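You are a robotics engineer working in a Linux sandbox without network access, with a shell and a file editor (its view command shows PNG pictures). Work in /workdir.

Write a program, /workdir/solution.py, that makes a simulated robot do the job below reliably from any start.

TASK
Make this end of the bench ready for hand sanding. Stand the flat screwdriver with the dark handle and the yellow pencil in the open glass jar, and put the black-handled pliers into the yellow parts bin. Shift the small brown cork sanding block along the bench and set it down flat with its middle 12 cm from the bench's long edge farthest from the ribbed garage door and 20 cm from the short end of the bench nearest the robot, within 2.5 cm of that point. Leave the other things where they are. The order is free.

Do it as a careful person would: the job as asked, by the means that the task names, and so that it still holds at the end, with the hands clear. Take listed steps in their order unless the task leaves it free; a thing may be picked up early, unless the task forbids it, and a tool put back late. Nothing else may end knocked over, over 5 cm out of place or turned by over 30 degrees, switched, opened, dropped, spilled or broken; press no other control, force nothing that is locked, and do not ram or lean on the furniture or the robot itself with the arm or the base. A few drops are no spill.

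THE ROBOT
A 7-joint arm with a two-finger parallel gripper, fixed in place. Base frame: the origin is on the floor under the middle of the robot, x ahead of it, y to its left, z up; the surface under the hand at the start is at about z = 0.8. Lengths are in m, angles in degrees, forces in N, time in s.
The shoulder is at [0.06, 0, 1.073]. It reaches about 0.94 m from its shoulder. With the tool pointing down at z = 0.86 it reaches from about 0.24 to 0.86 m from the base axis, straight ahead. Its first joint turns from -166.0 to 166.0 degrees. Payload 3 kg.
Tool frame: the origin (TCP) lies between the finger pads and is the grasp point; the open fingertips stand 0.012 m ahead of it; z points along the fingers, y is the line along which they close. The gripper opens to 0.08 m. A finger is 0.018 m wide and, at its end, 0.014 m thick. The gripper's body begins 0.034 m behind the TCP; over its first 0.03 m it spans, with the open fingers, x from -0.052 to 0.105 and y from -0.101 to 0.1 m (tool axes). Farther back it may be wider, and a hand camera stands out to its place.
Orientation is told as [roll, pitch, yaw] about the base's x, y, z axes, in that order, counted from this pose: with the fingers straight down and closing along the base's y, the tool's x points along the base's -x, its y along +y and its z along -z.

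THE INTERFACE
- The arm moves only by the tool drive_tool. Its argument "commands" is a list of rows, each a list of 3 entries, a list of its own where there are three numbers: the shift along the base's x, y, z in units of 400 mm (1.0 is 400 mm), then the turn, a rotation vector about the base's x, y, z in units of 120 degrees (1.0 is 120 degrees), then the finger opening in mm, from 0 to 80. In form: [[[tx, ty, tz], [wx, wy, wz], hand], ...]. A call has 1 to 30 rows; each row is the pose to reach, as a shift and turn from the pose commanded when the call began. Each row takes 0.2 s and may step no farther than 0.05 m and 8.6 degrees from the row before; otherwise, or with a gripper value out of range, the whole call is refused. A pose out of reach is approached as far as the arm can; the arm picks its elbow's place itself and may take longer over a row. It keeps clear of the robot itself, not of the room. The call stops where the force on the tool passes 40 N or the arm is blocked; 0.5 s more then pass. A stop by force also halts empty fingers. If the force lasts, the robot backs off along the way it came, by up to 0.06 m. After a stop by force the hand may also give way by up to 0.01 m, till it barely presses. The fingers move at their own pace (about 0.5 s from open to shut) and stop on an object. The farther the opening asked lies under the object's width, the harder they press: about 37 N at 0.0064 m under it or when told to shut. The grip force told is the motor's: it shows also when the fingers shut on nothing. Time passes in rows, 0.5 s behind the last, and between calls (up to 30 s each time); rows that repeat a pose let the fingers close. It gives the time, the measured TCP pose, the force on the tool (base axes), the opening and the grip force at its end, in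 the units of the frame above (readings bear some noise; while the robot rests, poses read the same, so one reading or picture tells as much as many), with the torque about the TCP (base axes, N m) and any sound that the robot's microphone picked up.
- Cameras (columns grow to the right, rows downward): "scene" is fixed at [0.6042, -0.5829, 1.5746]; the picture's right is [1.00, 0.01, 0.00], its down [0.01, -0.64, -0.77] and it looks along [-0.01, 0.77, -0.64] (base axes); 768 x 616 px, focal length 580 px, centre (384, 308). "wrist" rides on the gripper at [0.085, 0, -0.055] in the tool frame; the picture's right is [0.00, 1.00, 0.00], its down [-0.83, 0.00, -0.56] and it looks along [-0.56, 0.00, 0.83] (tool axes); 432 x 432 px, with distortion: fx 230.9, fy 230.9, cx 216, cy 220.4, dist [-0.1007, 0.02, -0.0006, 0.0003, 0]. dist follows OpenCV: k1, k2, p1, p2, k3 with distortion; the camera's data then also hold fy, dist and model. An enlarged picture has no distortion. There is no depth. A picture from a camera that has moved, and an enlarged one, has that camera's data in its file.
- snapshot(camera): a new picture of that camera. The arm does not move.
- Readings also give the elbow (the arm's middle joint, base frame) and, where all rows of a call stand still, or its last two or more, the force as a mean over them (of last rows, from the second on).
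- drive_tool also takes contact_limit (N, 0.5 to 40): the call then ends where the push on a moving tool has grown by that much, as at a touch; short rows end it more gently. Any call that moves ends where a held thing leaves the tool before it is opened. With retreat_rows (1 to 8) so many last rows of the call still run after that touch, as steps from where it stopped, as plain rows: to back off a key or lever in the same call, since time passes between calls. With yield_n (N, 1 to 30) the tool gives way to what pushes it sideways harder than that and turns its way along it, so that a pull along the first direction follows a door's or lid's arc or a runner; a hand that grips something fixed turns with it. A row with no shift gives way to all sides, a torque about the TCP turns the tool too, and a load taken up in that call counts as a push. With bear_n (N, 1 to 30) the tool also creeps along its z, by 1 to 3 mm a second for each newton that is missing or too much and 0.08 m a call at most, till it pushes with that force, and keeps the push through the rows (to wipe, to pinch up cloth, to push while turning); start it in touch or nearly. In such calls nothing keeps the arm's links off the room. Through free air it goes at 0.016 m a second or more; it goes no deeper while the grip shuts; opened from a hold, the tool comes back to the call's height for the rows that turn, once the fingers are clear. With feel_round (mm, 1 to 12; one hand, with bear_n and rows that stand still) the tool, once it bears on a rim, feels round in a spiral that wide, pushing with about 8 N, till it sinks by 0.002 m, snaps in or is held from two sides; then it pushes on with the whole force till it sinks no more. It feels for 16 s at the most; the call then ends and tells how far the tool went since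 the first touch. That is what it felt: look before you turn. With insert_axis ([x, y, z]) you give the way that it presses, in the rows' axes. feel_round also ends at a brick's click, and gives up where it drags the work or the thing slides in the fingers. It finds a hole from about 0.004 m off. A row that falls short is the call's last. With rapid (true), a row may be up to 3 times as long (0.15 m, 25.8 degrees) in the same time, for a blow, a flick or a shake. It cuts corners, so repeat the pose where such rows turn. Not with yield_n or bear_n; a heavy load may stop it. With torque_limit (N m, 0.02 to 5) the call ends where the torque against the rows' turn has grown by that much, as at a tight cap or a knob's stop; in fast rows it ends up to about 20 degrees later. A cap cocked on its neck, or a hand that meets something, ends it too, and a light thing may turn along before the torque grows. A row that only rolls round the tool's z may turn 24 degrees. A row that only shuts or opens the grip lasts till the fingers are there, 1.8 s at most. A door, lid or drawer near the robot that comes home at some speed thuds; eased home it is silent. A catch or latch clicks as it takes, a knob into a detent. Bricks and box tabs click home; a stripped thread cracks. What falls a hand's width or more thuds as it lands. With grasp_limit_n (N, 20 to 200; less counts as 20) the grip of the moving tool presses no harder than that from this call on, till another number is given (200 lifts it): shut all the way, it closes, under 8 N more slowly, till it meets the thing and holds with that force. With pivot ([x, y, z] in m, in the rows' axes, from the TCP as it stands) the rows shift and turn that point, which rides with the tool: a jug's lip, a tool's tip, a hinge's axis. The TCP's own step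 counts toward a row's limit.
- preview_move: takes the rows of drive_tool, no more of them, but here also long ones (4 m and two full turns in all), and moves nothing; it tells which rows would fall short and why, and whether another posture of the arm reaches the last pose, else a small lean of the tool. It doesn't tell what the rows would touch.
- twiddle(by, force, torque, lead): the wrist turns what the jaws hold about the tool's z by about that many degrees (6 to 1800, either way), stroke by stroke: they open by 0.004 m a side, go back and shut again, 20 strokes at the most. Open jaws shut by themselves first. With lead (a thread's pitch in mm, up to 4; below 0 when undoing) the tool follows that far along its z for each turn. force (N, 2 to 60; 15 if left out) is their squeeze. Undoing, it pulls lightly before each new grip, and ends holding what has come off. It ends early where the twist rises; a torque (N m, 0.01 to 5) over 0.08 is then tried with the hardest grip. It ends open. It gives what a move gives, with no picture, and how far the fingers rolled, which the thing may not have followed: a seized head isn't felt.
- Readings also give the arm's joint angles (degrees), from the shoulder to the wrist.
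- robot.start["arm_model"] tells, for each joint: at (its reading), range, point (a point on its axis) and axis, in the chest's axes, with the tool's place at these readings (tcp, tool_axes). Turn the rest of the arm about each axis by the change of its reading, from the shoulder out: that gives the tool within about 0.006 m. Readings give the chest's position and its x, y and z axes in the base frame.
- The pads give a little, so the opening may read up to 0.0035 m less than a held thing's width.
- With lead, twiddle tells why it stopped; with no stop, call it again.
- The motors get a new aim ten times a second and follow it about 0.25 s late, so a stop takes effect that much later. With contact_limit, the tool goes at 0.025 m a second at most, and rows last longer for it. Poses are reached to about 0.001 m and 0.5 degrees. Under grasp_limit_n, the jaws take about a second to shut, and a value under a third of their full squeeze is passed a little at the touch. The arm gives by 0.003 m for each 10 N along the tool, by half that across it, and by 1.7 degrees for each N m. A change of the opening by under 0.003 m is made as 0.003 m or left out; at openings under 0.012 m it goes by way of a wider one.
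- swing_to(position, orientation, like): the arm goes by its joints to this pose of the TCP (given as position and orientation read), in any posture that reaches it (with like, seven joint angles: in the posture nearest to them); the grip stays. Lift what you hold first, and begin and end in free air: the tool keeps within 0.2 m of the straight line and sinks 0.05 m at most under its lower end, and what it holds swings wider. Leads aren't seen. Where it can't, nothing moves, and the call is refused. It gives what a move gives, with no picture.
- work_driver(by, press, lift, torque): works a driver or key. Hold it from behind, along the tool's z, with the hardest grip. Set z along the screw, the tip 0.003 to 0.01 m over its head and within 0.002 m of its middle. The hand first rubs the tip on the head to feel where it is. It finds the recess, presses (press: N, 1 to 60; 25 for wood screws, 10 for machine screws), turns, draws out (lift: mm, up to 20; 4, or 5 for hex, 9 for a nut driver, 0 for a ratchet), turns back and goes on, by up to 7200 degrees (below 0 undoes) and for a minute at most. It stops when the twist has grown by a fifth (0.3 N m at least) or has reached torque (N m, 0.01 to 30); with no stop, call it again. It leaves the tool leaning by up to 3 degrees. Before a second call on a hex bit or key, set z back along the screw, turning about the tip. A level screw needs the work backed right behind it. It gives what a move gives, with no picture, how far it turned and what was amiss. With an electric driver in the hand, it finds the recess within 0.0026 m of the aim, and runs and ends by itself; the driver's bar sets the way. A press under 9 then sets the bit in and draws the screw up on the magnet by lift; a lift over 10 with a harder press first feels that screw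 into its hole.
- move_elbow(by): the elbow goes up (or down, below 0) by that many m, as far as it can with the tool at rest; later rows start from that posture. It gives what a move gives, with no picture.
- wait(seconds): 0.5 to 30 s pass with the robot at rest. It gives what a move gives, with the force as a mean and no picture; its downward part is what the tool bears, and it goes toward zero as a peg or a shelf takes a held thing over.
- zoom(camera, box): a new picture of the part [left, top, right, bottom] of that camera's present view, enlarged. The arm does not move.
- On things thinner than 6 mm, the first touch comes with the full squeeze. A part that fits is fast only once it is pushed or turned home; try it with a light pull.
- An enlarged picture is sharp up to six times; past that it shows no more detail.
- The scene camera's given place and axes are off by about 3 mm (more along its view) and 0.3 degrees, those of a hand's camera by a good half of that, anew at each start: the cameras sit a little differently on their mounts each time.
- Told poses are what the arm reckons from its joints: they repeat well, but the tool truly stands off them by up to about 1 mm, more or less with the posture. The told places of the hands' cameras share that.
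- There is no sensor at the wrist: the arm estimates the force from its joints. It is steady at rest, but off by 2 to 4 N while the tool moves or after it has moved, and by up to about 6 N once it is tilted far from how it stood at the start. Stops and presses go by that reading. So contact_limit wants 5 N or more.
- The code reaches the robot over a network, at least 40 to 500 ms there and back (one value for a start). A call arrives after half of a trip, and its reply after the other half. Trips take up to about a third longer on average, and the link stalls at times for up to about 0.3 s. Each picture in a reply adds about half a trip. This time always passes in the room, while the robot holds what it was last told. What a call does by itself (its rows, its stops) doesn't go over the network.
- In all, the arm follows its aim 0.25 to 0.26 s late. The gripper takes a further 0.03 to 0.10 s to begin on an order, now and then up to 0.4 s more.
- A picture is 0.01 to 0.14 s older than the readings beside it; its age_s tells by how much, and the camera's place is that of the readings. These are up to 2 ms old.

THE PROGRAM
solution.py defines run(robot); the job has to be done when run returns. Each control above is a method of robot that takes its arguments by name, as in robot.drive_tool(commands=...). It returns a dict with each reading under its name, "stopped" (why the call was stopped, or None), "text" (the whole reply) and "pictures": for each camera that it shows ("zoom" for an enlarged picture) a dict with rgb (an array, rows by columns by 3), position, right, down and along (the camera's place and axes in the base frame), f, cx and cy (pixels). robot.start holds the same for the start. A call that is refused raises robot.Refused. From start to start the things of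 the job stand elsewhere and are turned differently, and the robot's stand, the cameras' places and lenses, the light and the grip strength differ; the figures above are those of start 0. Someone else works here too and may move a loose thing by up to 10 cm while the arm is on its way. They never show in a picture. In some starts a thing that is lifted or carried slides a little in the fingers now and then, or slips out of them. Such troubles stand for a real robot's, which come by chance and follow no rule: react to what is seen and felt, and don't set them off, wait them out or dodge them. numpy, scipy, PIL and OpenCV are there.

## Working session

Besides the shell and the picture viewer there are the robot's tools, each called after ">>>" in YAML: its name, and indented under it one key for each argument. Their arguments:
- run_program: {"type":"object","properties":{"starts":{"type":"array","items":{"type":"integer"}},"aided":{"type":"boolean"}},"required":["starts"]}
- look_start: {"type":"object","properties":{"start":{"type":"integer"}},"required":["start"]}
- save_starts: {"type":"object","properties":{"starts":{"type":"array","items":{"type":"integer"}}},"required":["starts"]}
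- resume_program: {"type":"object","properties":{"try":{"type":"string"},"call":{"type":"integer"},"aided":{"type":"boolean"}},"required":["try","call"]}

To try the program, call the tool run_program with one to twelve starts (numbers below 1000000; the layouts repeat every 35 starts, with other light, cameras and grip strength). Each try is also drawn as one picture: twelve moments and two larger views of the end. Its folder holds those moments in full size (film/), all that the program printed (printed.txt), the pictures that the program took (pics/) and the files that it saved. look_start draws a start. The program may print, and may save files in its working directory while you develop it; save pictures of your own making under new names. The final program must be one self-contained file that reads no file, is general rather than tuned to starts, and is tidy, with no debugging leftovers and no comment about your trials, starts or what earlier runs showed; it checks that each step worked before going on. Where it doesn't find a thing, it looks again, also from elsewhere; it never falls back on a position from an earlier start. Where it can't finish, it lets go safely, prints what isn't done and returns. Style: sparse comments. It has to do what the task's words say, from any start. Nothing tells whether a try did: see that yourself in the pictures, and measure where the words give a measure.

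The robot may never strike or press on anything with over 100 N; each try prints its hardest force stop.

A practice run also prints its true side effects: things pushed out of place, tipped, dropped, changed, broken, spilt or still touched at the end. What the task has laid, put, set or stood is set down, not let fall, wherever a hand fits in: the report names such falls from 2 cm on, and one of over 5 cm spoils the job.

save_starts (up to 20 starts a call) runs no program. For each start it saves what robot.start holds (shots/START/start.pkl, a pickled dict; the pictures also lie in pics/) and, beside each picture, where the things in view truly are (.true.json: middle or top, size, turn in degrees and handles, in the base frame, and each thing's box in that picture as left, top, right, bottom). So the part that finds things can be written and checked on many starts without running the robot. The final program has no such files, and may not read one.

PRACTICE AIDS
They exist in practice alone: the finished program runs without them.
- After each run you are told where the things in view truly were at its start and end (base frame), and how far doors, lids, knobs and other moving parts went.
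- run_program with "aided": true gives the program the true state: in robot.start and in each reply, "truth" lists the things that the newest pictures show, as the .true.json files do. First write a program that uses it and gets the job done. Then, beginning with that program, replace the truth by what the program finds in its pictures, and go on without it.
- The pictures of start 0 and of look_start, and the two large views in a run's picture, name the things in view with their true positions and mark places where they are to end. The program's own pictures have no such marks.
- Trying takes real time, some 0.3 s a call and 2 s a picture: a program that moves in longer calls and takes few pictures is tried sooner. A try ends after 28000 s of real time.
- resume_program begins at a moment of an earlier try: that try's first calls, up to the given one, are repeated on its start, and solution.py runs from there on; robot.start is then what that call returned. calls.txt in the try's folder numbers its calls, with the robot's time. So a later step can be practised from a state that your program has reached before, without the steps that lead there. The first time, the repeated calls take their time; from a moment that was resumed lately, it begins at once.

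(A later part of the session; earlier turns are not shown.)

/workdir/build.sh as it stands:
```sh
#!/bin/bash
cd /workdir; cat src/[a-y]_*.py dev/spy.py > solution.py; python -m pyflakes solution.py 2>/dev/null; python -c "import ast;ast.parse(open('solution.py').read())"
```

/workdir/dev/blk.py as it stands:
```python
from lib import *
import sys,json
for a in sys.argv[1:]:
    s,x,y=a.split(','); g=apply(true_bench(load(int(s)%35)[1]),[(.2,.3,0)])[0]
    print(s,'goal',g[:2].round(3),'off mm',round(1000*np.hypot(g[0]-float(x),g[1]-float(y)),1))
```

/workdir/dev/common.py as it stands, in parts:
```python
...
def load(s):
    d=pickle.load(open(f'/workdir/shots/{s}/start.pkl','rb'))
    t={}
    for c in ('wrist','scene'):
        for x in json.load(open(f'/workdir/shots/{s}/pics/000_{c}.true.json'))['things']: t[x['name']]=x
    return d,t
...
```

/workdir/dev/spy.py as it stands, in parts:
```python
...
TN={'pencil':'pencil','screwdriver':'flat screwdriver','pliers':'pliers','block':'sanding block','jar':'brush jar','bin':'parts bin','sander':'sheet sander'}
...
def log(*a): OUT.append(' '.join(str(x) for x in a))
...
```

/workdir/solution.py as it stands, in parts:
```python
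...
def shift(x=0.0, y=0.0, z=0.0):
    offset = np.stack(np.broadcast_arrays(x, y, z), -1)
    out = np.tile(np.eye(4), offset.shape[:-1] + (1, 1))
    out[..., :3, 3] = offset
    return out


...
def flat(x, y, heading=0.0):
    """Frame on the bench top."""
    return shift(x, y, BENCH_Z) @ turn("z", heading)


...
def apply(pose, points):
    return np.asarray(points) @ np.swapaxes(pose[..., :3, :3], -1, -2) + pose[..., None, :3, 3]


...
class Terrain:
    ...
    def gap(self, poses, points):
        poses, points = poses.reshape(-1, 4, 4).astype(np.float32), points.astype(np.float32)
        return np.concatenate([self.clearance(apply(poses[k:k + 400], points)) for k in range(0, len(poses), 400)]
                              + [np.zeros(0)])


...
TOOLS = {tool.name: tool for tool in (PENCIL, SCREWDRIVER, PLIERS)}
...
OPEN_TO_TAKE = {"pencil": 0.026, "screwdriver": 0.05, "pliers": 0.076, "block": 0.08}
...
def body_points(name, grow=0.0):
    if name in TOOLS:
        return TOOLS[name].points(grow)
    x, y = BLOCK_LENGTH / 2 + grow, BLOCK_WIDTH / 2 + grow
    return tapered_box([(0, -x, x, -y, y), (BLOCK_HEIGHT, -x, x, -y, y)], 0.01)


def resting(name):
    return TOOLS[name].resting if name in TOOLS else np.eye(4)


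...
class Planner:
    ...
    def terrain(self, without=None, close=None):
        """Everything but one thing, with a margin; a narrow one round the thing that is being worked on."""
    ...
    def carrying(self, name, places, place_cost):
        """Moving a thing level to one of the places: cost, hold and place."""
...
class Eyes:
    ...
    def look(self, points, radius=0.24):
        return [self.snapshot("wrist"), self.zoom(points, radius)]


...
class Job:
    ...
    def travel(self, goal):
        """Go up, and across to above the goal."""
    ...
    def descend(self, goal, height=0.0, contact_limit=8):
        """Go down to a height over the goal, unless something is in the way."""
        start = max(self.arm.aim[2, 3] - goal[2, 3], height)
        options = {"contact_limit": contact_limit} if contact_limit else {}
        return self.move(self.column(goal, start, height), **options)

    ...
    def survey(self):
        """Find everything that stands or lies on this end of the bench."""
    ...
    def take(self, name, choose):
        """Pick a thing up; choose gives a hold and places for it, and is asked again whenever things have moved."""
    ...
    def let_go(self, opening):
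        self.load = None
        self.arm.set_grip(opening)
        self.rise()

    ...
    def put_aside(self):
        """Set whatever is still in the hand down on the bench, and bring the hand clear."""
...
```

>>> run_program:
  starts: [258,259,260,261,262,263,264,265,266,267,268,269]

```text
start 258: the program ran to its end; ended at 366 s after 165 calls; force stops 0; side effects: none; picture: runs/081_start258/film.png
truly, at the start (base frame, m): flat screwdriver middle [0.597, -0.012, 0.813], turned -78.0 degrees; brush jar middle [0.643, 0.33, 0.879], turned -158.0 degrees; pencil middle [0.658, 0.105, 0.804], turned -32.0 degrees; pliers middle [0.695, -0.287, 0.808], turned -32.0 degrees; parts bin middle [0.878, 0.272, 0.862], turned -44.0 degrees; sanding block middle [0.502, 0.202, 0.815], turned -45.0 degrees; bench top top [0.163, 0.785, 0.8], turned -45.0 degrees; long mitred rail middle [0.458, 0.339, 0.819], turned 43.0 degrees
truly, at the end (base frame, m): flat screwdriver middle [0.644, 0.33, 0.904], turned -54.0 degrees; brush jar middle [0.643, 0.33, 0.879], turned -158.0 degrees; pencil middle [0.634, 0.331, 0.872], turned 118.0 degrees; pliers middle [0.884, 0.282, 0.812], turned -157.0 degrees; parts bin middle [0.878, 0.272, 0.862], turned -44.0 degrees; sanding block middle [0.67, -0.149, 0.815], turned -45.0 degrees; bench top top [0.163, 0.785, 0.8], turned -45.0 degrees; sheet sander switch middle [0.879, -0.058, 0.969], slid to 0.0 (shut 0.0, open 0.01); rear paper clamp middle [0.864, -0.129, 0.819], turned to -0.0 degrees (shut 0.0, open 70.0); sheet sander middle [0.88, -0.067, 0.883], turned 97.0 degrees; front paper clamp middle [0.842, 0.05, 0.819], turned to -0.0 degrees (shut 0.0, open 70.0)
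truly, parts that move: sheet sander switch slides from 0 (shut) to 10 (open) mm: 0 at the start, 0 to 0 on the way, 0 at the end; front paper clamp turns from 0 (shut) to 70 (open) degrees: -0 at the start, -0 to -0 on the way, -0 at the end; rear paper clamp turns from 0 (shut) to 70 (open) degrees: -0 at the start, -0 to -0 on the way, -0 at the end

start 259: the program ran to its end; ended at 388 s after 176 calls; force stops 0; side effects: none; picture: runs/081_start259/film.png
truly, at the start (base frame, m): flat screwdriver middle [0.42, 0.235, 0.813], turned -78.0 degrees; brush jar middle [0.434, 0.482, 0.879], turned -134.0 degrees; pencil middle [0.481, 0.352, 0.804], turned -32.0 degrees; pliers middle [0.544, -0.009, 0.808], turned 175.0 degrees; parts bin middle [0.605, 0.559, 0.862], turned -145.0 degrees; sanding block middle [0.273, 0.412, 0.815], turned -45.0 degrees; sheet sander switch middle [0.703, 0.19, 0.969], slid to 0.0 (shut 0.0, open 0.01)
truly, at the end (base frame, m): flat screwdriver middle [0.435, 0.482, 0.904], turned -8.0 degrees; brush jar middle [0.434, 0.482, 0.879], turned -134.0 degrees; pencil middle [0.428, 0.476, 0.872], turned 117.0 degrees; pliers middle [0.583, 0.571, 0.812], turned -56.0 degrees; parts bin middle [0.607, 0.558, 0.862], turned -145.0 degrees; sanding block middle [0.494, 0.1, 0.815], turned -45.0 degrees; sheet sander switch middle [0.703, 0.19, 0.969], slid to 0.0 (shut 0.0, open 0.01); rear paper clamp middle [0.687, 0.118, 0.819], turned to -0.0 degrees (shut 0.0, open 70.0); sheet sander middle [0.704, 0.181, 0.883], turned 97.0 degrees; front paper clamp middle [0.665, 0.298, 0.819], turned to -0.0 degrees (shut 0.0, open 70.0)
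truly, parts that move: sheet sander switch slides from 0 (shut) to 10 (open) mm: 0 at the start, 0 to 0 on the way, 0 at the end; rear paper clamp turns from 0 (shut) to 70 (open) degrees: -0 at the start, -0 to -0 on the way, -0 at the end; front paper clamp turns from 0 (shut) to 70 (open) degrees: -0 at the start, -0 to -0 on the way, -0 at the end

start 260: the program ran to its end; ended at 378 s after 171 calls; force stops 0; side effects: none; picture: runs/081_start260/film.png
truly, at the start (base frame, m): flat screwdriver middle [0.414, 0.319, 0.813], turned -123.0 degrees; brush jar middle [0.755, 0.48, 0.879], turned -118.0 degrees; pencil middle [0.539, 0.359, 0.804], turned -77.0 degrees; pliers middle [0.373, 0.038, 0.808], turned 120.0 degrees; parts bin middle [0.872, 0.199, 0.862], turned -29.0 degrees; sanding block middle [0.327, 0.518, 0.815], turned -90.0 degrees; sheet sander switch middle [0.581, 0.087, 0.969], slid to 0.0 (shut 0.0, open 0.01); sheet sander middle [0.575, 0.08, 0.883], turned 52.0 degrees; rear paper clamp middle [0.52, 0.047, 0.819], turned to -0.0 degrees (shut 0.0, open 70.0); front paper clamp middle [0.631, 0.19, 0.819], turned to -0.0 degrees (shut 0.0, open 70.0)
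truly, at the end (base frame, m): flat screwdriver middle [0.754, 0.48, 0.904], turned 170.0 degrees; brush jar middle [0.755, 0.48, 0.879], turned -118.0 degrees; pencil middle [0.757, 0.499, 0.876], turned 2.0 degrees; parts bin middle [0.872, 0.199, 0.862], turned -29.0 degrees; sanding block middle [0.368, 0.172, 0.815], turned -90.0 degrees; sheet sander switch middle [0.581, 0.087, 0.969], slid to 0.0 (shut 0.0, open 0.01); rear paper clamp middle [0.52, 0.047, 0.819], turned to -0.0 degrees (shut 0.0, open 70.0); sheet sander middle [0.575, 0.08, 0.883], turned 52.0 degrees; front paper clamp middle [0.631, 0.19, 0.819], turned to -0.0 degrees (shut 0.0, open 70.0)
truly, parts that move: sheet sander switch slides from 0 (shut) to 10 (open) mm: 0 at the start, 0 to 0 on the way, 0 at the end; rear paper clamp turns from 0 (shut) to 70 (open) degrees: -0 at the start, -0 to -0 on the way, -0 at the end; front paper clamp turns from 0 (shut) to 70 (open) degrees: -0 at the start, -0 to -0 on the way, -0 at the end

start 261: the program ran to its end; ended at 385 s after 192 calls; force stops 0; side effects: none; picture: runs/081_start261/film.png
truly, at the start (base frame, m): flat screwdriver middle [0.377, -0.208, 0.813], turned -168.0 degrees; brush jar middle [0.718, -0.3, 0.879], turned -115.0 degrees; pencil middle [0.494, -0.269, 0.804], turned -122.0 degrees; pliers middle [0.157, -0.394, 0.808], turned 29.0 degrees; parts bin middle [0.723, -0.597, 0.862], turned 34.0 degrees; sanding block middle [0.488, -0.085, 0.815], turned -135.0 degrees; bench top top [1.174, 0.227, 0.8], turned -135.0 degrees; sheet sander switch middle [0.331, -0.49, 0.969], slid to 0.0 (shut 0.0, open 0.01)
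truly, at the end (base frame, m): flat screwdriver middle [0.719, -0.301, 0.904], turned -111.0 degrees; brush jar middle [0.718, -0.3, 0.879], turned -115.0 degrees; pencil middle [0.726, -0.302, 0.871], turned -118.0 degrees; parts bin middle [0.721, -0.595, 0.862], turned 34.0 degrees; sanding block middle [0.24, -0.284, 0.815], turned 45.0 degrees; bench top top [1.174, 0.227, 0.8], turned -135.0 degrees; sheet sander switch middle [0.331, -0.49, 0.969], slid to 0.0 (shut 0.0, open 0.01); rear paper clamp middle [0.26, -0.475, 0.819], turned to -0.0 degrees (shut 0.0, open 70.0); sheet sander middle [0.322, -0.492, 0.883], turned 7.0 degrees; front paper clamp middle [0.439, -0.453, 0.819], turned to -0.0 degrees (shut 0.0, open 70.0)
truly, parts that move: sheet sander switch slides from 0 (shut) to 10 (open) mm: 0 at the start, 0 to 0 on the way, 0 at the end; rear paper clamp turns from 0 (shut) to 70 (open) degrees: -0 at the start, -0 to -0 on the way, -0 at the end; front paper clamp turns from 0 (shut) to 70 (open) degrees: -0 at the start, -0 to -0 on the way, -0 at the end

start 262: the program ran to its end; ended at 443 s after 196 calls; force stops 0; side effects: none; picture: runs/081_start262/film.png
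truly, at the start (base frame, m): flat screwdriver middle [0.214, 0.519, 0.813], turned -123.0 degrees; brush jar middle [0.489, 0.666, 0.879], turned -100.0 degrees; pencil middle [0.339, 0.559, 0.804], turned -77.0 degrees; pliers middle [0.139, 0.315, 0.808], turned 42.0 degrees; parts bin middle [0.738, 0.434, 0.862], turned -45.0 degrees; sanding block middle [0.275, 0.739, 0.815], turned -90.0 degrees; sheet sander switch middle [0.381, 0.287, 0.969], slid to 0.0 (shut 0.0, open 0.01); sheet sander middle [0.375, 0.28, 0.883], turned 52.0 degrees; rear paper clamp middle [0.32, 0.247, 0.819], turned to -0.0 degrees (shut 0.0, open 70.0); front paper clamp middle [0.431, 0.39, 0.819], turned to -0.0 degrees (shut 0.0, open 70.0)
truly, at the end (base frame, m): flat screwdriver middle [0.489, 0.667, 0.904], turned 124.0 degrees; brush jar middle [0.489, 0.666, 0.879], turned -100.0 degrees; pencil middle [0.496, 0.67, 0.871], turned 17.0 degrees; pliers middle [0.733, 0.435, 0.812], turned -132.0 degrees; parts bin middle [0.738, 0.434, 0.862], turned -45.0 degrees; sanding block middle [0.172, 0.371, 0.815], turned -90.0 degrees; sheet sander switch middle [0.381, 0.287, 0.969], slid to 0.0 (shut 0.0, open 0.01); rear paper clamp middle [0.32, 0.247, 0.819], turned to -0.0 degrees (shut 0.0, open 70.0); sheet sander middle [0.375, 0.28, 0.883], turned 52.0 degrees; front paper clamp middle [0.431, 0.39, 0.819], turned to -0.0 degrees (shut 0.0, open 70.0)
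truly, parts that move: sheet sander switch slides from 0 (shut) to 10 (open) mm: 0 at the start, 0 to 0 on the way, 0 at the end; rear paper clamp turns from 0 (shut) to 70 (open) degrees: -0 at the start, -0 to -0 on the way, -0 at the end; front paper clamp turns from 0 (shut) to 70 (open) degrees: -0 at the start, -0 to -0 on the way, -0 at the end

start 263: the program ran to its end; ended at 556 s after 272 calls; force stops 0; side effects: none; picture: runs/081_start263/film.png
truly, at the start (base frame, m): flat screwdriver middle [0.42, 0.094, 0.813], turned -78.0 degrees; brush jar middle [0.534, 0.412, 0.879], turned -153.0 degrees; pencil middle [0.481, 0.211, 0.804], turned -32.0 degrees; pliers middle [0.506, -0.119, 0.808], turned -166.0 degrees; parts bin middle [0.833, 0.382, 0.862], turned -74.0 degrees; sanding block middle [0.303, 0.252, 0.815], turned -45.0 degrees; sheet sander switch middle [0.703, 0.048, 0.969], slid to 0.0 (shut 0.0, open 0.01); sheet sander middle [0.704, 0.039, 0.883], turned 97.0 degrees
truly, at the end (base frame, m): flat screwdriver middle [0.547, 0.402, 0.911], turned 147.0 degrees; brush jar middle [0.534, 0.412, 0.879], turned -153.0 degrees; pencil middle [0.533, 0.414, 0.865], turned 168.0 degrees; pliers middle [0.812, 0.373, 0.812], turned 16.0 degrees; parts bin middle [0.836, 0.382, 0.862], turned -74.0 degrees; sanding block middle [0.494, -0.043, 0.815], turned 135.0 degrees; sheet sander switch middle [0.703, 0.048, 0.969], slid to 0.0 (shut 0.0, open 0.01); rear paper clamp middle [0.687, -0.023, 0.819], turned to -0.0 degrees (shut 0.0, open 70.0); sheet sander middle [0.704, 0.039, 0.883], turned 97.0 degrees; front paper clamp middle [0.665, 0.156, 0.819], turned to -0.0 degrees (shut 0.0, open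 70.0)
truly, parts that move: sheet sander switch slides from 0 (shut) to 10 (open) mm: 0 at the start, 0 to 0 on the way, 0 at the end; rear paper clamp turns from 0 (shut) to 70 (open) degrees: -0 at the start, -0 to -0 on the way, -0 at the end; front paper clamp turns from 0 (shut) to 70 (open) degrees: -0 at the start, -0 to -0 on the way, -0 at the end
pliers: found no way into the bin with this hold

start 264: the program ran to its end; ended at 375 s after 178 calls; force stops 0; side effects: none; picture: runs/081_start264/film.png
truly, at the start (base frame, m): flat screwdriver middle [0.589, 0.216, 0.813], turned -168.0 degrees; brush jar middle [0.904, 0.033, 0.879], turned 123.0 degrees; pencil middle [0.706, 0.156, 0.804], turned -122.0 degrees; pliers middle [0.385, 0.126, 0.808], turned -133.0 degrees; parts bin middle [0.805, -0.228, 0.862], turned 132.0 degrees; sanding block middle [0.771, 0.322, 0.815], turned -135.0 degrees; bench top top [1.386, 0.651, 0.8], turned -135.0 degrees
truly, at the end (base frame, m): flat screwdriver middle [0.903, 0.033, 0.904], turned 144.0 degrees; brush jar middle [0.904, 0.033, 0.879], turned 123.0 degrees; pencil middle [0.915, 0.034, 0.873], turned 110.0 degrees; pliers middle [0.8, -0.227, 0.812], turned -135.0 degrees; parts bin middle [0.804, -0.228, 0.862], turned 132.0 degrees; sanding block middle [0.453, 0.142, 0.815], turned -135.0 degrees; sheet sander switch middle [0.543, -0.066, 0.969], slid to 0.0 (shut 0.0, open 0.01); rear paper clamp middle [0.472, -0.051, 0.819], turned to -0.0 degrees (shut 0.0, open 70.0); sheet sander middle [0.534, -0.067, 0.883], turned 7.0 degrees; front paper clamp middle [0.651, -0.029, 0.819], turned to -0.0 degrees (shut 0.0, open 70.0)
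truly, parts that move: sheet sander switch slides from 0 (shut) to 10 (open) mm: 0 at the start, 0 to 0 on the way, 0 at the end; front paper clamp turns from 0 (shut) to 70 (open) degrees: -0 at the start, -0 to -0 on the way, -0 at the end; rear paper clamp turns from 0 (shut) to 70 (open) degrees: -0 at the start, -0 to -0 on the way, -0 at the end
pencil: the pencil slipped out of the fingers

start 265: the program ran to its end; ended at 328 s after 166 calls; force stops 0; side effects: none; picture: runs/081_start265/film.png
truly, at the start (base frame, m): flat screwdriver middle [0.381, 0.414, 0.813], turned -33.0 degrees; brush jar middle [0.163, 0.586, 0.879], turned 98.0 degrees; pencil middle [0.341, 0.539, 0.804], turned 13.0 degrees; pliers middle [0.653, 0.29, 0.808], turned 171.0 degrees; parts bin middle [0.37, 0.78, 0.862], turned 0.0 degrees; sanding block middle [0.182, 0.403, 0.815], turned 0.0 degrees; bench top top [-0.49, 0.67, 0.8], turned 0.0 degrees
truly, at the end (base frame, m): flat screwdriver middle [0.164, 0.587, 0.904], turned -9.0 degrees; brush jar middle [0.163, 0.586, 0.879], turned 99.0 degrees; pencil middle [0.157, 0.581, 0.871], turned 165.0 degrees; pliers middle [0.363, 0.809, 0.812], turned -85.0 degrees; parts bin middle [0.37, 0.782, 0.862], turned 0.0 degrees; sanding block middle [0.529, 0.371, 0.815], turned 0.0 degrees; bench top top [-0.49, 0.67, 0.8], turned 0.0 degrees; sheet sander switch middle [0.613, 0.581, 0.969], slid to 0.0 (shut 0.0, open 0.01); rear paper clamp middle [0.653, 0.52, 0.819], turned to -0.0 degrees (shut 0.0, open 70.0); sheet sander middle [0.62, 0.575, 0.883], turned 142.0 degrees; front paper clamp middle [0.51, 0.631, 0.819], turned to -0.0 degrees (shut 0.0, open 70.0)
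truly, parts that move: sheet sander switch slides from 0 (shut) to 10 (open) mm: 0 at the start, 0 to 0 on the way, 0 at the end; front paper clamp turns from 0 (shut) to 70 (open) degrees: -0 at the start, -0 to -0 on the way, -0 at the end; rear paper clamp turns from 0 (shut) to 70 (open) degrees: -0 at the start, -0 to -0 on the way, -0 at the end

start 266: the program ran to its end; ended at 323 s after 136 calls; force stops 0; side effects: none; picture: runs/081_start266/film.png
truly, at the start (base frame, m): flat screwdriver middle [0.414, 0.019, 0.813], turned -123.0 degrees; brush jar middle [0.8, 0.182, 0.879], turned 149.0 degrees; pencil middle [0.539, 0.059, 0.804], turned -77.0 degrees; pliers middle [0.303, -0.247, 0.808], turned -116.0 degrees; parts bin middle [0.908, -0.076, 0.862], turned -16.0 degrees; sanding block middle [0.395, 0.193, 0.815], turned -90.0 degrees; bench top top [0.67, 0.89, 0.8], turned -90.0 degrees; sheet sander switch middle [0.581, -0.213, 0.969], slid to 0.0 (shut 0.0, open 0.01); sheet sander middle [0.575, -0.22, 0.883], turned 52.0 degrees; front paper clamp middle [0.631, -0.11, 0.819], turned to -0.0 degrees (shut 0.0, open 70.0)
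truly, at the end (base frame, m): flat screwdriver middle [0.809, 0.175, 0.909], turned 149.0 degrees; brush jar middle [0.8, 0.182, 0.879], turned 149.0 degrees; pencil middle [0.804, 0.191, 0.872], turned 0.0 degrees; pliers middle [0.938, -0.108, 0.812], turned 69.0 degrees; parts bin middle [0.908, -0.077, 0.862], turned -16.0 degrees; sanding block middle [0.372, -0.131, 0.815], turned 90.0 degrees; bench top top [0.67, 0.89, 0.8], turned -90.0 degrees; sheet sander switch middle [0.581, -0.213, 0.969], slid to 0.0 (shut 0.0, open 0.01); rear paper clamp middle [0.52, -0.253, 0.819], turned to -0.0 degrees (shut 0.0, open 70.0); sheet sander middle [0.575, -0.22, 0.883], turned 52.0 degrees; front paper clamp middle [0.631, -0.11, 0.819], turned to -0.0 degrees (shut 0.0, open 70.0)
truly, parts that move: sheet sander switch slides from 0 (shut) to 10 (open) mm: 0 at the start, 0 to 0 on the way, 0 at the end; front paper clamp turns from 0 (shut) to 70 (open) degrees: -0 at the start, -0 to -0 on the way, -0 at the end; rear paper clamp turns from 0 (shut) to 70 (open) degrees: -0 at the start, -0 to -0 on the way, -0 at the end

start 267: the program ran to its end; ended at 581 s after 271 calls; force stops 0; side effects: none; picture: runs/081_start267/film.png
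truly, at the start (base frame, m): flat screwdriver middle [0.518, 0.357, 0.813], turned -168.0 degrees; brush jar middle [0.796, 0.161, 0.879], turned 154.0 degrees; pencil middle [0.635, 0.297, 0.804], turned -122.0 degrees; pliers middle [0.305, 0.307, 0.808], turned -134.0 degrees; parts bin middle [0.733, -0.105, 0.862], turned -38.0 degrees; sanding block middle [0.635, 0.477, 0.815], turned -135.0 degrees; sheet sander switch middle [0.473, 0.075, 0.969], slid to 0.0 (shut 0.0, open 0.01); sheet sander middle [0.464, 0.074, 0.883], turned 7.0 degrees; rear paper clamp middle [0.401, 0.09, 0.819], turned to -0.0 degrees (shut 0.0, open 70.0)
truly, at the end (base frame, m): flat screwdriver middle [0.796, 0.16, 0.903], turned -82.0 degrees; brush jar middle [0.796, 0.161, 0.879], turned 155.0 degrees; pencil middle [0.803, 0.161, 0.871], turned -8.0 degrees; parts bin middle [0.734, -0.105, 0.862], turned -38.0 degrees; sanding block middle [0.384, 0.282, 0.815], turned -135.0 degrees; sheet sander switch middle [0.473, 0.075, 0.969], slid to 0.0 (shut 0.0, open 0.01); rear paper clamp middle [0.401, 0.09, 0.819], turned to -0.0 degrees (shut 0.0, open 70.0); sheet sander middle [0.464, 0.074, 0.883], turned 7.0 degrees; front paper clamp middle [0.58, 0.112, 0.819], turned to -0.0 degrees (shut 0.0, open 70.0)
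truly, parts that move: sheet sander switch slides from 0 (shut) to 10 (open) mm: 0 at the start, 0 to 0 on the way, 0 at the end; rear paper clamp turns from 0 (shut) to 70 (open) degrees: -0 at the start, -0 to -0 on the way, -0 at the end; front paper clamp turns from 0 (shut) to 70 (open) degrees: -0 at the start, -0 to -0 on the way, -0 at the end
pliers: the pliers slipped out of the fingers
pliers: the pliers slipped out of the fingers
screwdriver: the screwdriver slipped out of the fingers

start 268: the program ran to its end; ended at 449 s after 200 calls; force stops 0; side effects: none; picture: runs/081_start268/film.png
truly, at the start (base frame, m): flat screwdriver middle [0.381, 0.414, 0.813], turned -33.0 degrees; brush jar middle [0.16, 0.569, 0.879], turned 7.0 degrees; pencil middle [0.341, 0.539, 0.804], turned 13.0 degrees; pliers middle [0.641, 0.322, 0.808], turned 147.0 degrees; parts bin middle [0.281, 0.758, 0.862], turned -68.0 degrees; sanding block middle [0.352, 0.296, 0.815], turned 0.0 degrees; bench top top [-0.49, 0.67, 0.8], turned 0.0 degrees; long mitred rail middle [0.035, 0.563, 0.819], turned 88.0 degrees
truly, at the end (base frame, m): flat screwdriver middle [0.16, 0.571, 0.904], turned 25.0 degrees; brush jar middle [0.16, 0.569, 0.879], turned 7.0 degrees; pencil middle [0.154, 0.564, 0.871], turned 128.0 degrees; pliers middle [0.275, 0.764, 0.812], turned -160.0 degrees; parts bin middle [0.279, 0.757, 0.862], turned -68.0 degrees; sanding block middle [0.531, 0.37, 0.815], turned 0.0 degrees; bench top top [-0.49, 0.67, 0.8], turned 0.0 degrees; sheet sander switch middle [0.613, 0.581, 0.969], slid to 0.0 (shut 0.0, open 0.01); rear paper clamp middle [0.653, 0.52, 0.819], turned to -0.0 degrees (shut 0.0, open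 70.0); sheet sander middle [0.62, 0.575, 0.883], turned 142.0 degrees; front paper clamp middle [0.51, 0.631, 0.819], turned to -0.0 degrees (shut 0.0, open 70.0)
truly, parts that move: sheet sander switch slides from 0 (shut) to 10 (open) mm: 0 at the start, 0 to 0 on the way, 0 at the end; front paper clamp turns from 0 (shut) to 70 (open) degrees: -0 at the start, -0 to -0 on the way, -0 at the end; rear paper clamp turns from 0 (shut) to 70 (open) degrees: -0 at the start, -0 to -0 on the way, -0 at the end
pencil: the pencil slipped out of the fingers

start 269: the program ran to its end; ended at 791 s after 367 calls; force stops 0; side effects: none; picture: runs/081_start269/film.png
truly, at the start (base frame, m): flat screwdriver middle [0.491, 0.094, 0.813], turned -78.0 degrees; brush jar middle [0.585, 0.444, 0.879], turned -124.0 degrees; pencil middle [0.551, 0.211, 0.804], turned -32.0 degrees; pliers middle [0.576, -0.107, 0.808], turned -64.0 degrees; parts bin middle [0.831, 0.39, 0.862], turned 143.0 degrees; sanding block middle [0.359, 0.241, 0.815], turned -45.0 degrees
truly, at the end (base frame, m): flat screwdriver middle [0.389, 0.57, 0.836], turned 166.0 degrees; brush jar middle [0.586, 0.442, 0.879], turned -126.0 degrees; pencil middle [0.576, 0.441, 0.873], turned 55.0 degrees; pliers middle [0.818, 0.367, 0.812], turned -98.0 degrees; parts bin middle [0.829, 0.38, 0.862], turned 143.0 degrees; sanding block middle [0.566, -0.043, 0.815], turned 135.0 degrees; bench top top [0.057, 0.891, 0.8], turned -45.0 degrees; long mitred rail middle [0.352, 0.445, 0.819], turned 43.0 degrees
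truly, parts that move: sheet sander switch slides from 0 (shut) to 10 (open) mm: 0 at the start, 0 to 0 on the way, 0 at the end; front paper clamp turns from 0 (shut) to 70 (open) degrees: -0 at the start, -0 to -0 on the way, -0 at the end; rear paper clamp turns from 0 (shut) to 70 (open) degrees: -0 at the start, -0 to -0 on the way, -0 at the end
screwdriver: the screwdriver slipped out of the fingers
screwdriver: cannot see the screwdriver in the jar
screwdriver: could not get the fingers round the screwdriver
screwdriver: cannot see the screwdriver in the jar
screwdriver: could not get the fingers round the screwdriver
screwdriver: cannot see the screwdriver in the jar
screwdriver: could not get the fingers round the screwdriver
screwdriver: cannot see the screwdriver in the jar
screwdriver: cannot see the screwdriver in the jar
Not done: the screwdriver.
```

View /workdir/runs/081_start269/film.png

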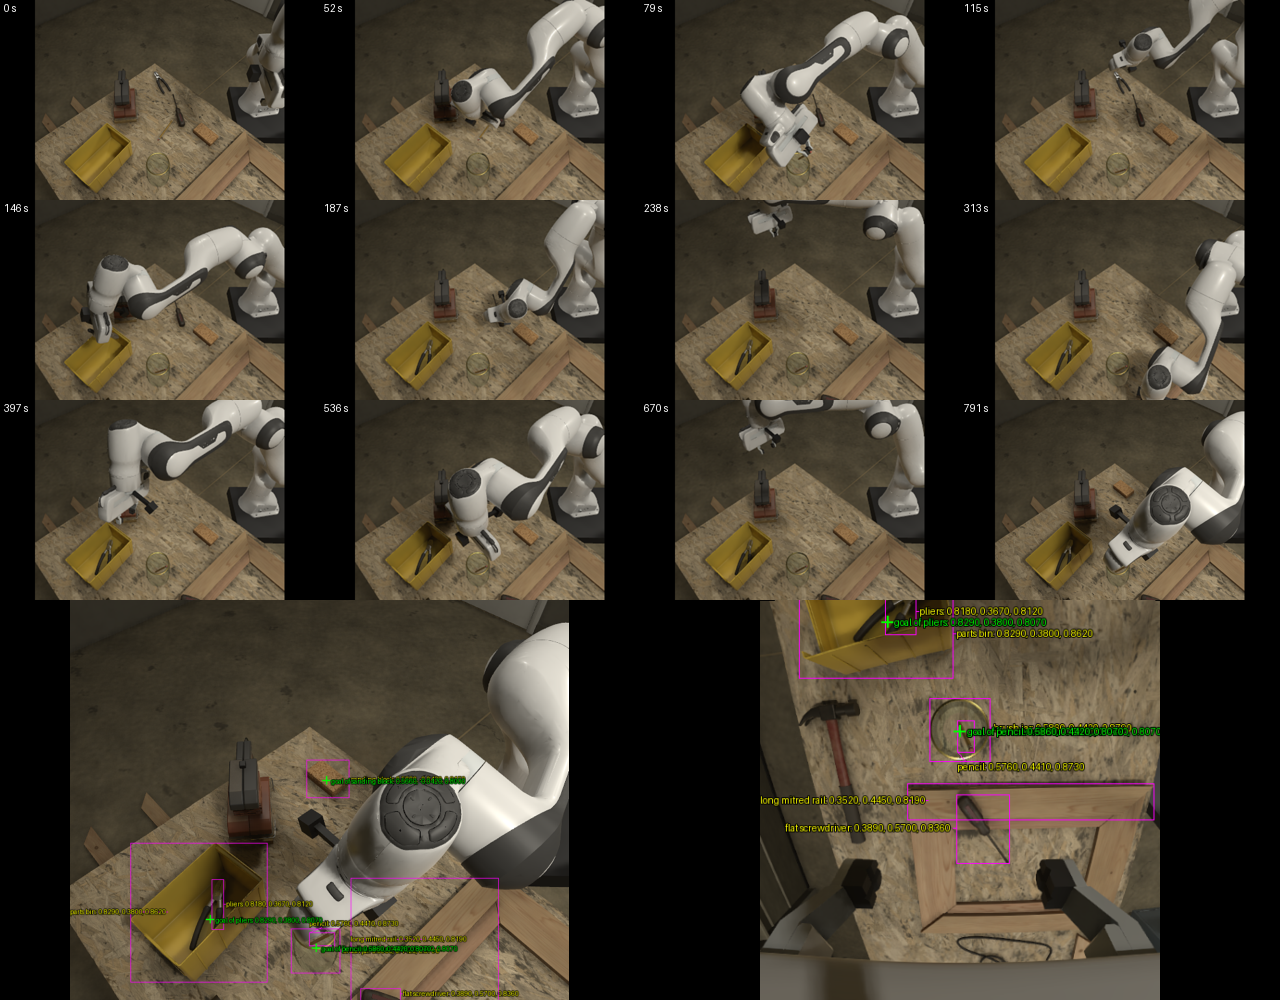

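```bash
cd /workdir/dev; cat chk.py | head -40; python chk.py 081 260,0.872,0.199,.82 261,.721,-.595,.82 267,.734,-.105,.82; python blk.py 258,.67,-.149 259,.494,.1 260,.368,.172 261,.24,-.284 262,.172,.371 263,.494,-.043 264,.453,.142 265,.529,.371 266,.372,-.131 267,.384,.282 268,.531,.37 269,.566,-.043
```

```text
"""usage: chk.py RUN start,x,y,z ... : the last pictures that look down into a container at x,y"""
import sys,glob,json,numpy as np,cv2
rows=[]
for a in sys.argv[2:]:
    s,*p=a.split(','); p=np.array(p,float); tiles=[]
    for f in sorted(glob.glob(f'/workdir/runs/{sys.argv[1]}_start{s}/pics/*.png'))[::-1]:
        c=json.load(open(f[:-3]+'json')); c=c.get('camera',c) if isinstance(c.get('camera'),dict) else c
        d=p-np.array(c['position']); z=d@c['along']
        if z<=0: continue
        u=c['cx']+c['f']*(d@c['right'])/z; v=c['cy']+c['f']*(d@c['down'])/z; im=cv2.imread(f); h=c['f']*.13/z
        steep=-d[2]/np.linalg.norm(d)
        if not(20<u<im.shape[1]-20 and 20<v<im.shape[0]*(.62 if 'wrist' in f else .97)) or (p[2]<.85 and steep<.8) or h<45: continue
        k=110/h; t=cv2.warpAffine(im,np.array([[k,0,110-k*u],[0,k,110-k*v]]),(220,220)); t=(255*(t/255)**.7).astype(np.uint8)
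        cv2.putText(t,s+' '+f.split('/')[-1][:-4],(2,12),0,.42,(255,255,0)); tiles.append(t)
        if len(tiles)==5: break
    rows.append(np.hstack(tiles+[np.zeros((220,220,3),np.uint8)]*(5-len(tiles))))
cv2.imwrite('/workdir/v.png',np.vstack(rows))
258 goal [ 0.671 -0.148] off mm 1.7
259 goal [0.495 0.099] off mm 1.4
260 goal [0.37 0.17] off mm 2.9
261 goal [ 0.241 -0.283] off mm 1.5
262 goal [0.17 0.37] off mm 1.8
263 goal [ 0.495 -0.042] off mm 1.7
264 goal [0.453 0.142] off mm 0.3
265 goal [0.53 0.37] off mm 1.0
266 goal [ 0.37 -0.13] off mm 2.1
267 goal [0.382 0.283] off mm 1.9
268 goal [0.53 0.37] off mm 1.3
269 goal [ 0.565 -0.042] off mm 1.5
```

View /workdir/v.png

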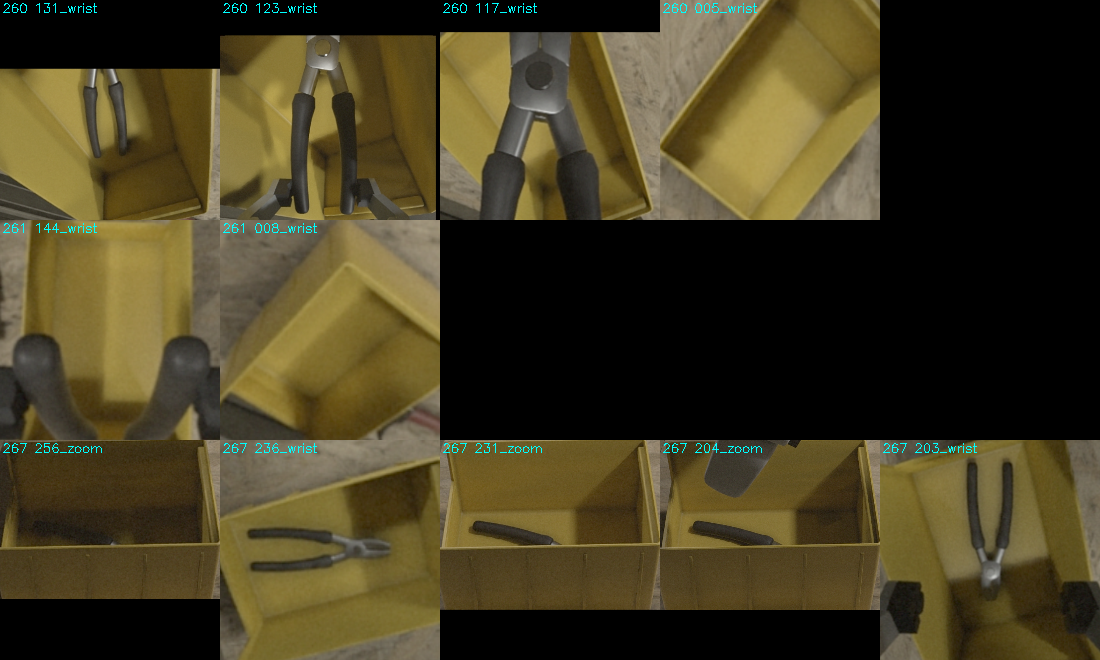

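```bash
cd /workdir; cat src/e_view.py; ls runs/081_start261/pics | sed -n '44,64p' | tr '\n' ' '; grep -n -i "left the\|thud" runs/081_start269/calls.txt | head; sed -n 1,5p runs/081_start269/calls.txt
```

```text
# ---------------------------------------------------------------- pictures

def lookup(image, pixels, border=np.nan):
    """Bilinear values at picture coordinates of any shape."""
    count = pixels.size // 2
    padded = np.full((-(-count // 1024) * 1024, 2), -9, np.float32)
    padded[:count] = np.nan_to_num(pixels.reshape(-1, 2) - 0.5, nan=-9)
    values = cv2.remap(image, padded.reshape(-1, 1024, 2), None, cv2.INTER_LINEAR, borderValue=(border,) * 4)
    return values.reshape((-1,) + image.shape[2:])[:count].reshape(pixels.shape[:-1] + image.shape[2:])


def masked_blur(image, sigma):
    seen = np.isfinite(image)
    weight = cv2.GaussianBlur(seen.astype(np.float32), (0, 0), sigma)
    total = cv2.GaussianBlur(np.where(seen, image, 0).astype(np.float32), (0, 0), sigma)
    return np.where(seen, total / np.maximum(weight, 1e-6), np.nan)


def ramp(value, low, high):
    return np.clip((value - low) / (high - low), 0, 1)


class Camera:
    """What is learnt about one camera: how it truly sits on its mount, and how the bench looks in it."""

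    def __init__(self, spread):
        self.spread = spread * np.array([0.003, 0.003, 0.004, 0.005, 0.005, 0.005])
        self.error = np.zeros(6)
        self.bench_colour = np.array([0.34, 0.14], np.float32)

    @staticmethod
    def correction(error):
        return frame(Rotation.from_rotvec(error[3:]).as_matrix(), error[:3])


class View:
    def __init__(self, picture, camera):
        self.camera = camera
        self.told = frame(np.array([picture[k] for k in ("right", "down", "along")]).T, picture["position"])
        self.told[:3, :3] = Rotation.from_matrix(self.told[:3, :3]).as_matrix()
        self.focal, self.centre = picture["f"], np.array([picture["cx"], picture["cy"]])
        self.distortion = picture.get("dist")
        self.rgb = np.asarray(picture["rgb"], np.uint8)
        self.size = np.array(self.rgb.shape[1::-1])
        self.light = np.log(cv2.GaussianBlur(self.rgb.sum(2, np.float32) + 12, (0, 0), 0.5))

    @property
    def pose(self):
        return self.told @ Camera.correction(self.camera.error)

    def project(self, points):
        pose = self.pose.astype(np.float32)
        local = (np.asarray(points, np.float32) - pose[:3, 3]) @ pose[:3, :3]
        xy = local[..., :2] / np.where(local[..., 2:] > 0.005, local[..., 2:], np.nan)
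        if self.distortion is not None:
            k1, k2, p1, p2, _ = np.asarray(self.distortion, np.float32)
            x, y = xy[..., 0], xy[..., 1]
            r2 = np.minimum(x * x + y * y, 4)
            gain = 1 + k1 * r2 + k2 * r2 * r2
            xy = np.stack([x * gain + 2 * p1 * x * y + p2 * (r2 + 2 * x * x),
                           y * gain + 2 * p2 * x * y + p1 * (r2 + 2 * y * y)], -1)
        return xy * np.float32(self.focal) + self.centre.astype(np.float32)

    def covered(self, solids, grow=0):
        """The pixels that convex solids, given by their points, cover."""
        mask = np.zeros(self.light.shape, np.uint8)
        for points in solids:
            pixels = self.project(points)
            pixels = pixels[np.isfinite(pixels).all(1)].clip(-2e4, 2e4)
            if len(pixels) > 2:
                cv2.fillConvexPoly(mask, cv2.convexHull(pixels.astype(np.int32)), 1)
        return cv2.dilate(mask, np.ones((2 * grow + 1,) * 2, np.uint8)) > 0

    def hide(self, solids):
        self.light[self.covered(solids, 3)] = np.nan

    def colour(self, sigma):
        """Yellowness and redness, which change little with the light."""
        r, g, b = np.moveaxis(cv2.GaussianBlur(self.rgb + np.float32(4), (0, 0), sigma), -1, 0)
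        return np.stack([np.log((r + g) / (2 * b)), np.log(r / g)], -1)

    def cue(self, name, solids=()):
        """A picture that is about 1 higher on a material than on the bench, with the solids blanked out."""
        sigma = 0.6 if name in ("dark", "steel", "pencil", "gold") else 1.3
        yellow, red = np.moveaxis(self.colour(sigma) - self.camera.bench_colour, -1, 0)
        image = {
            "dark": lambda: -self.light - 2.2 * np.minimum(yellow, 0.3),
            "steel": lambda: ramp(-yellow, -0.05, 0.15),
            "pencil": lambda: ramp(yellow, 0.04, 0.32) * ramp(red, 0.42, 0.28),
            "gold": lambda: np.minimum(yellow, 0.7) * 2,
            "cork": lambda: (ramp(red, 0.055, 0.11) * ramp(red, 0.26, 0.2) * ramp(yellow - 3 * red, 0.12, 0.0)
                             * ramp(yellow, 0.08, 0.16)),
            "plastic": lambda: ramp(yellow - 1.5 * np.maximum(red, 0), 0.15, 0.4),
            "glass": lambda: ramp(0.35 * yellow - red, 0.02, 0.075) * ramp(yellow, 0.3, 0.15),
            "rust": lambda: ramp(red - 0.5 * yellow, 0.05, 0.14),
            "grey": lambda: ramp(-yellow, 0.03, 0.16),
        }[name]()
        if name == "cork":  # in deep shadow the bench is as brown as cork
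            image[masked_blur(self.light, sigma) < np.nanmedian(self.light) - 0.7] = np.nan
        image[np.isnan(self.light) | self.covered(solids)] = np.nan
        return image

    def sample(self, image, points):
        return lookup(image, self.project(points))

    def sharpness(self, points):
        """Pixels per millimetre, capped where more is of no use."""
        return np.minimum(self.focal / 1000 / np.linalg.norm(points - self.pose[:3, 3], axis=-1), 1.2)

    def overlooks(self, pose):
        """Whether the view is steep enough to tell where a thing lies; the fixed camera's always is."""
        return self.distortion is None or unit(self.pose[:3, 3] - pose[:3, 3])[2] > 0.55

    def sees(self, points):
        return np.isfinite(self.sample(self.light, points))


class Grid:
    """Cells in a level plane; rows run along the frame's y and columns along its x."""

    def __init__(self, pose, xs, ys, cell):
        self.pose, self.cell = pose, cell
        self.xs, self.ys = np.arange(*xs, cell), np.arange(*ys, cell)
        x, y = np.meshgrid(self.xs, self.ys)
        self.points = apply(pose, np.stack([x, y, np.zeros_like(x)], -1)).astype(np.float32)

    def index(self, points):
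        local = apply(np.linalg.inv(self.pose), points)
        return (local[..., :2] - [self.xs[0], self.ys[0]]) / self.cell

    def texture(self, view):
        sigma = 0.4 * self.cell * view.focal / (view.pose[2, 3] - BENCH_Z + 0.2)
        light = masked_blur(view.sample(masked_blur(view.light, sigma), self.points), 0.6)
        return np.clip(light - masked_blur(light, 4), -0.25, 0.25)


def polish(score, pose, moves, steps, rounds):
    """Pattern search; moves turns rows of offsets into transforms of the pose."""
    offsets = np.stack(combos(*[(0, -1, 1) if step else (0,) for step in steps]), 1) * steps
    for size in rounds:
        for _ in range(6):
            poses = moves(pose, offsets * size)
            best = np.argmax(score(poses, size))
            pose = poses[best]
            if best == 0:
                break
    return pose


def slide(pose, offsets):
    """Move a pose over the bench, along and across its own heading."""
    level = shift(*pose[:3, 3]) @ turn("z", heading(pose))
    return level @ shift(offsets[:, 0], offsets[:, 1]) @ turn("z", offsets[:, 2]) @ np.linalg.inv(level) @ pose

040_zoom.png 049_wrist.json 049_wrist.png 050_zoom.json 050_zoom.png 054_wrist.json 054_wrist.png 055_zoom.json 055_zoom.png 058_wrist.json 058_wrist.png 059_zoom.json 059_zoom.png 064_wrist.json 064_wrist.png 065_zoom.json 065_zoom.png 070_wrist.json 070_wrist.png 071_zoom.json 071_zoom.png 1 0.1 s snapshot
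2 0.3 s snapshot
3 5.9 s drive_tool
4 6.0 s snapshot
5 6.2 s zoom
```

```bash
cd /workdir; python - <<'E'
import cv2,numpy as np,glob
fs=[f for f in sorted(glob.glob('runs/081_start261/pics/*.png')) if 148<=int(f.split('/')[-1][:3])<=162]
t=[cv2.resize(cv2.imread(f),(360,300)) for f in fs][:8]
for im,f in zip(t,fs): cv2.putText(im,f.split('/')[-1],(2,14),0,.5,(255,255,0))
t+=[np.zeros_like(t[0])]*(8-len(t)); cv2.imwrite('v1.png',(255*(np.vstack([np.hstack(t[:4]),np.hstack(t[4:])])/255)**.7).astype(np.uint8))
E
cat > dev/exp_prop.py <<'E'


_job_run=Job.run
def _run(job):
    pl=job.planner; job.survey(); job.fresh_grips=[n for n in TOOLS]*2
    rng=np.random.default_rng(int(abs(job.goal[0])*1e4+SEED)%10000)
    side=np.sign(apply(np.linalg.inv(pl.bench),job.goal[None])[0,1])
    for name in rng.permutation(list(TOOLS)):
        name=str(name)
        for _ in range(30):
            kind=rng.choice(['rail','rail','rail','block'])
            p=apply(pl.bench,[(rng.uniform(.64,.76),side*rng.uniform(0,.25),0)])[0] if kind=='rail' else job.things['block'][:3,3]+np.r_[rng.uniform(-.05,.05,2),0]
            if any(np.linalg.norm(p[:2]-f[0])<.14 for f in job.fallen.values()): continue
            places=flat(p[0],p[1],rng.uniform(0,6.3,6))@shift(z=.05)@resting(name)
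            places=places[pl.terrain(name).gap(places,body_points(name,.01))>0]
            c,hold,place=pl.carrying(name,places,np.zeros(len(places)))
            if np.isfinite(c): break
        else: continue
        try:
            job.take(name,lambda:(hold,1)); goal=place@job.load.hold
            job.travel(goal); job.descend(goal); job.let_go(OPEN_TO_TAKE[name]); job.fallen[name]=(place[:2,3],job.tours)
            job.eyes.look(place[:3,3]); w=SPY.t[TN[name]]; log('== LANDED',f"{name[:3]}/{kind}/z{w['centre'][2]}t{w['tilt']}")
        except job.setbacks as e:
            print('setup',name,e); job.put_aside(); job.survey()
    job.fresh_grips=[]
    if globals().get('ONLY_LOOK'):
        for _ in range(2): job.survey()
        return
    _job_run(job)
Job.run=_run
E
./build.sh; (echo; echo "SEED=0; ONLY_LOOK=True"; cat dev/exp_prop.py) >> solution.py
```

```text
(no output)
```

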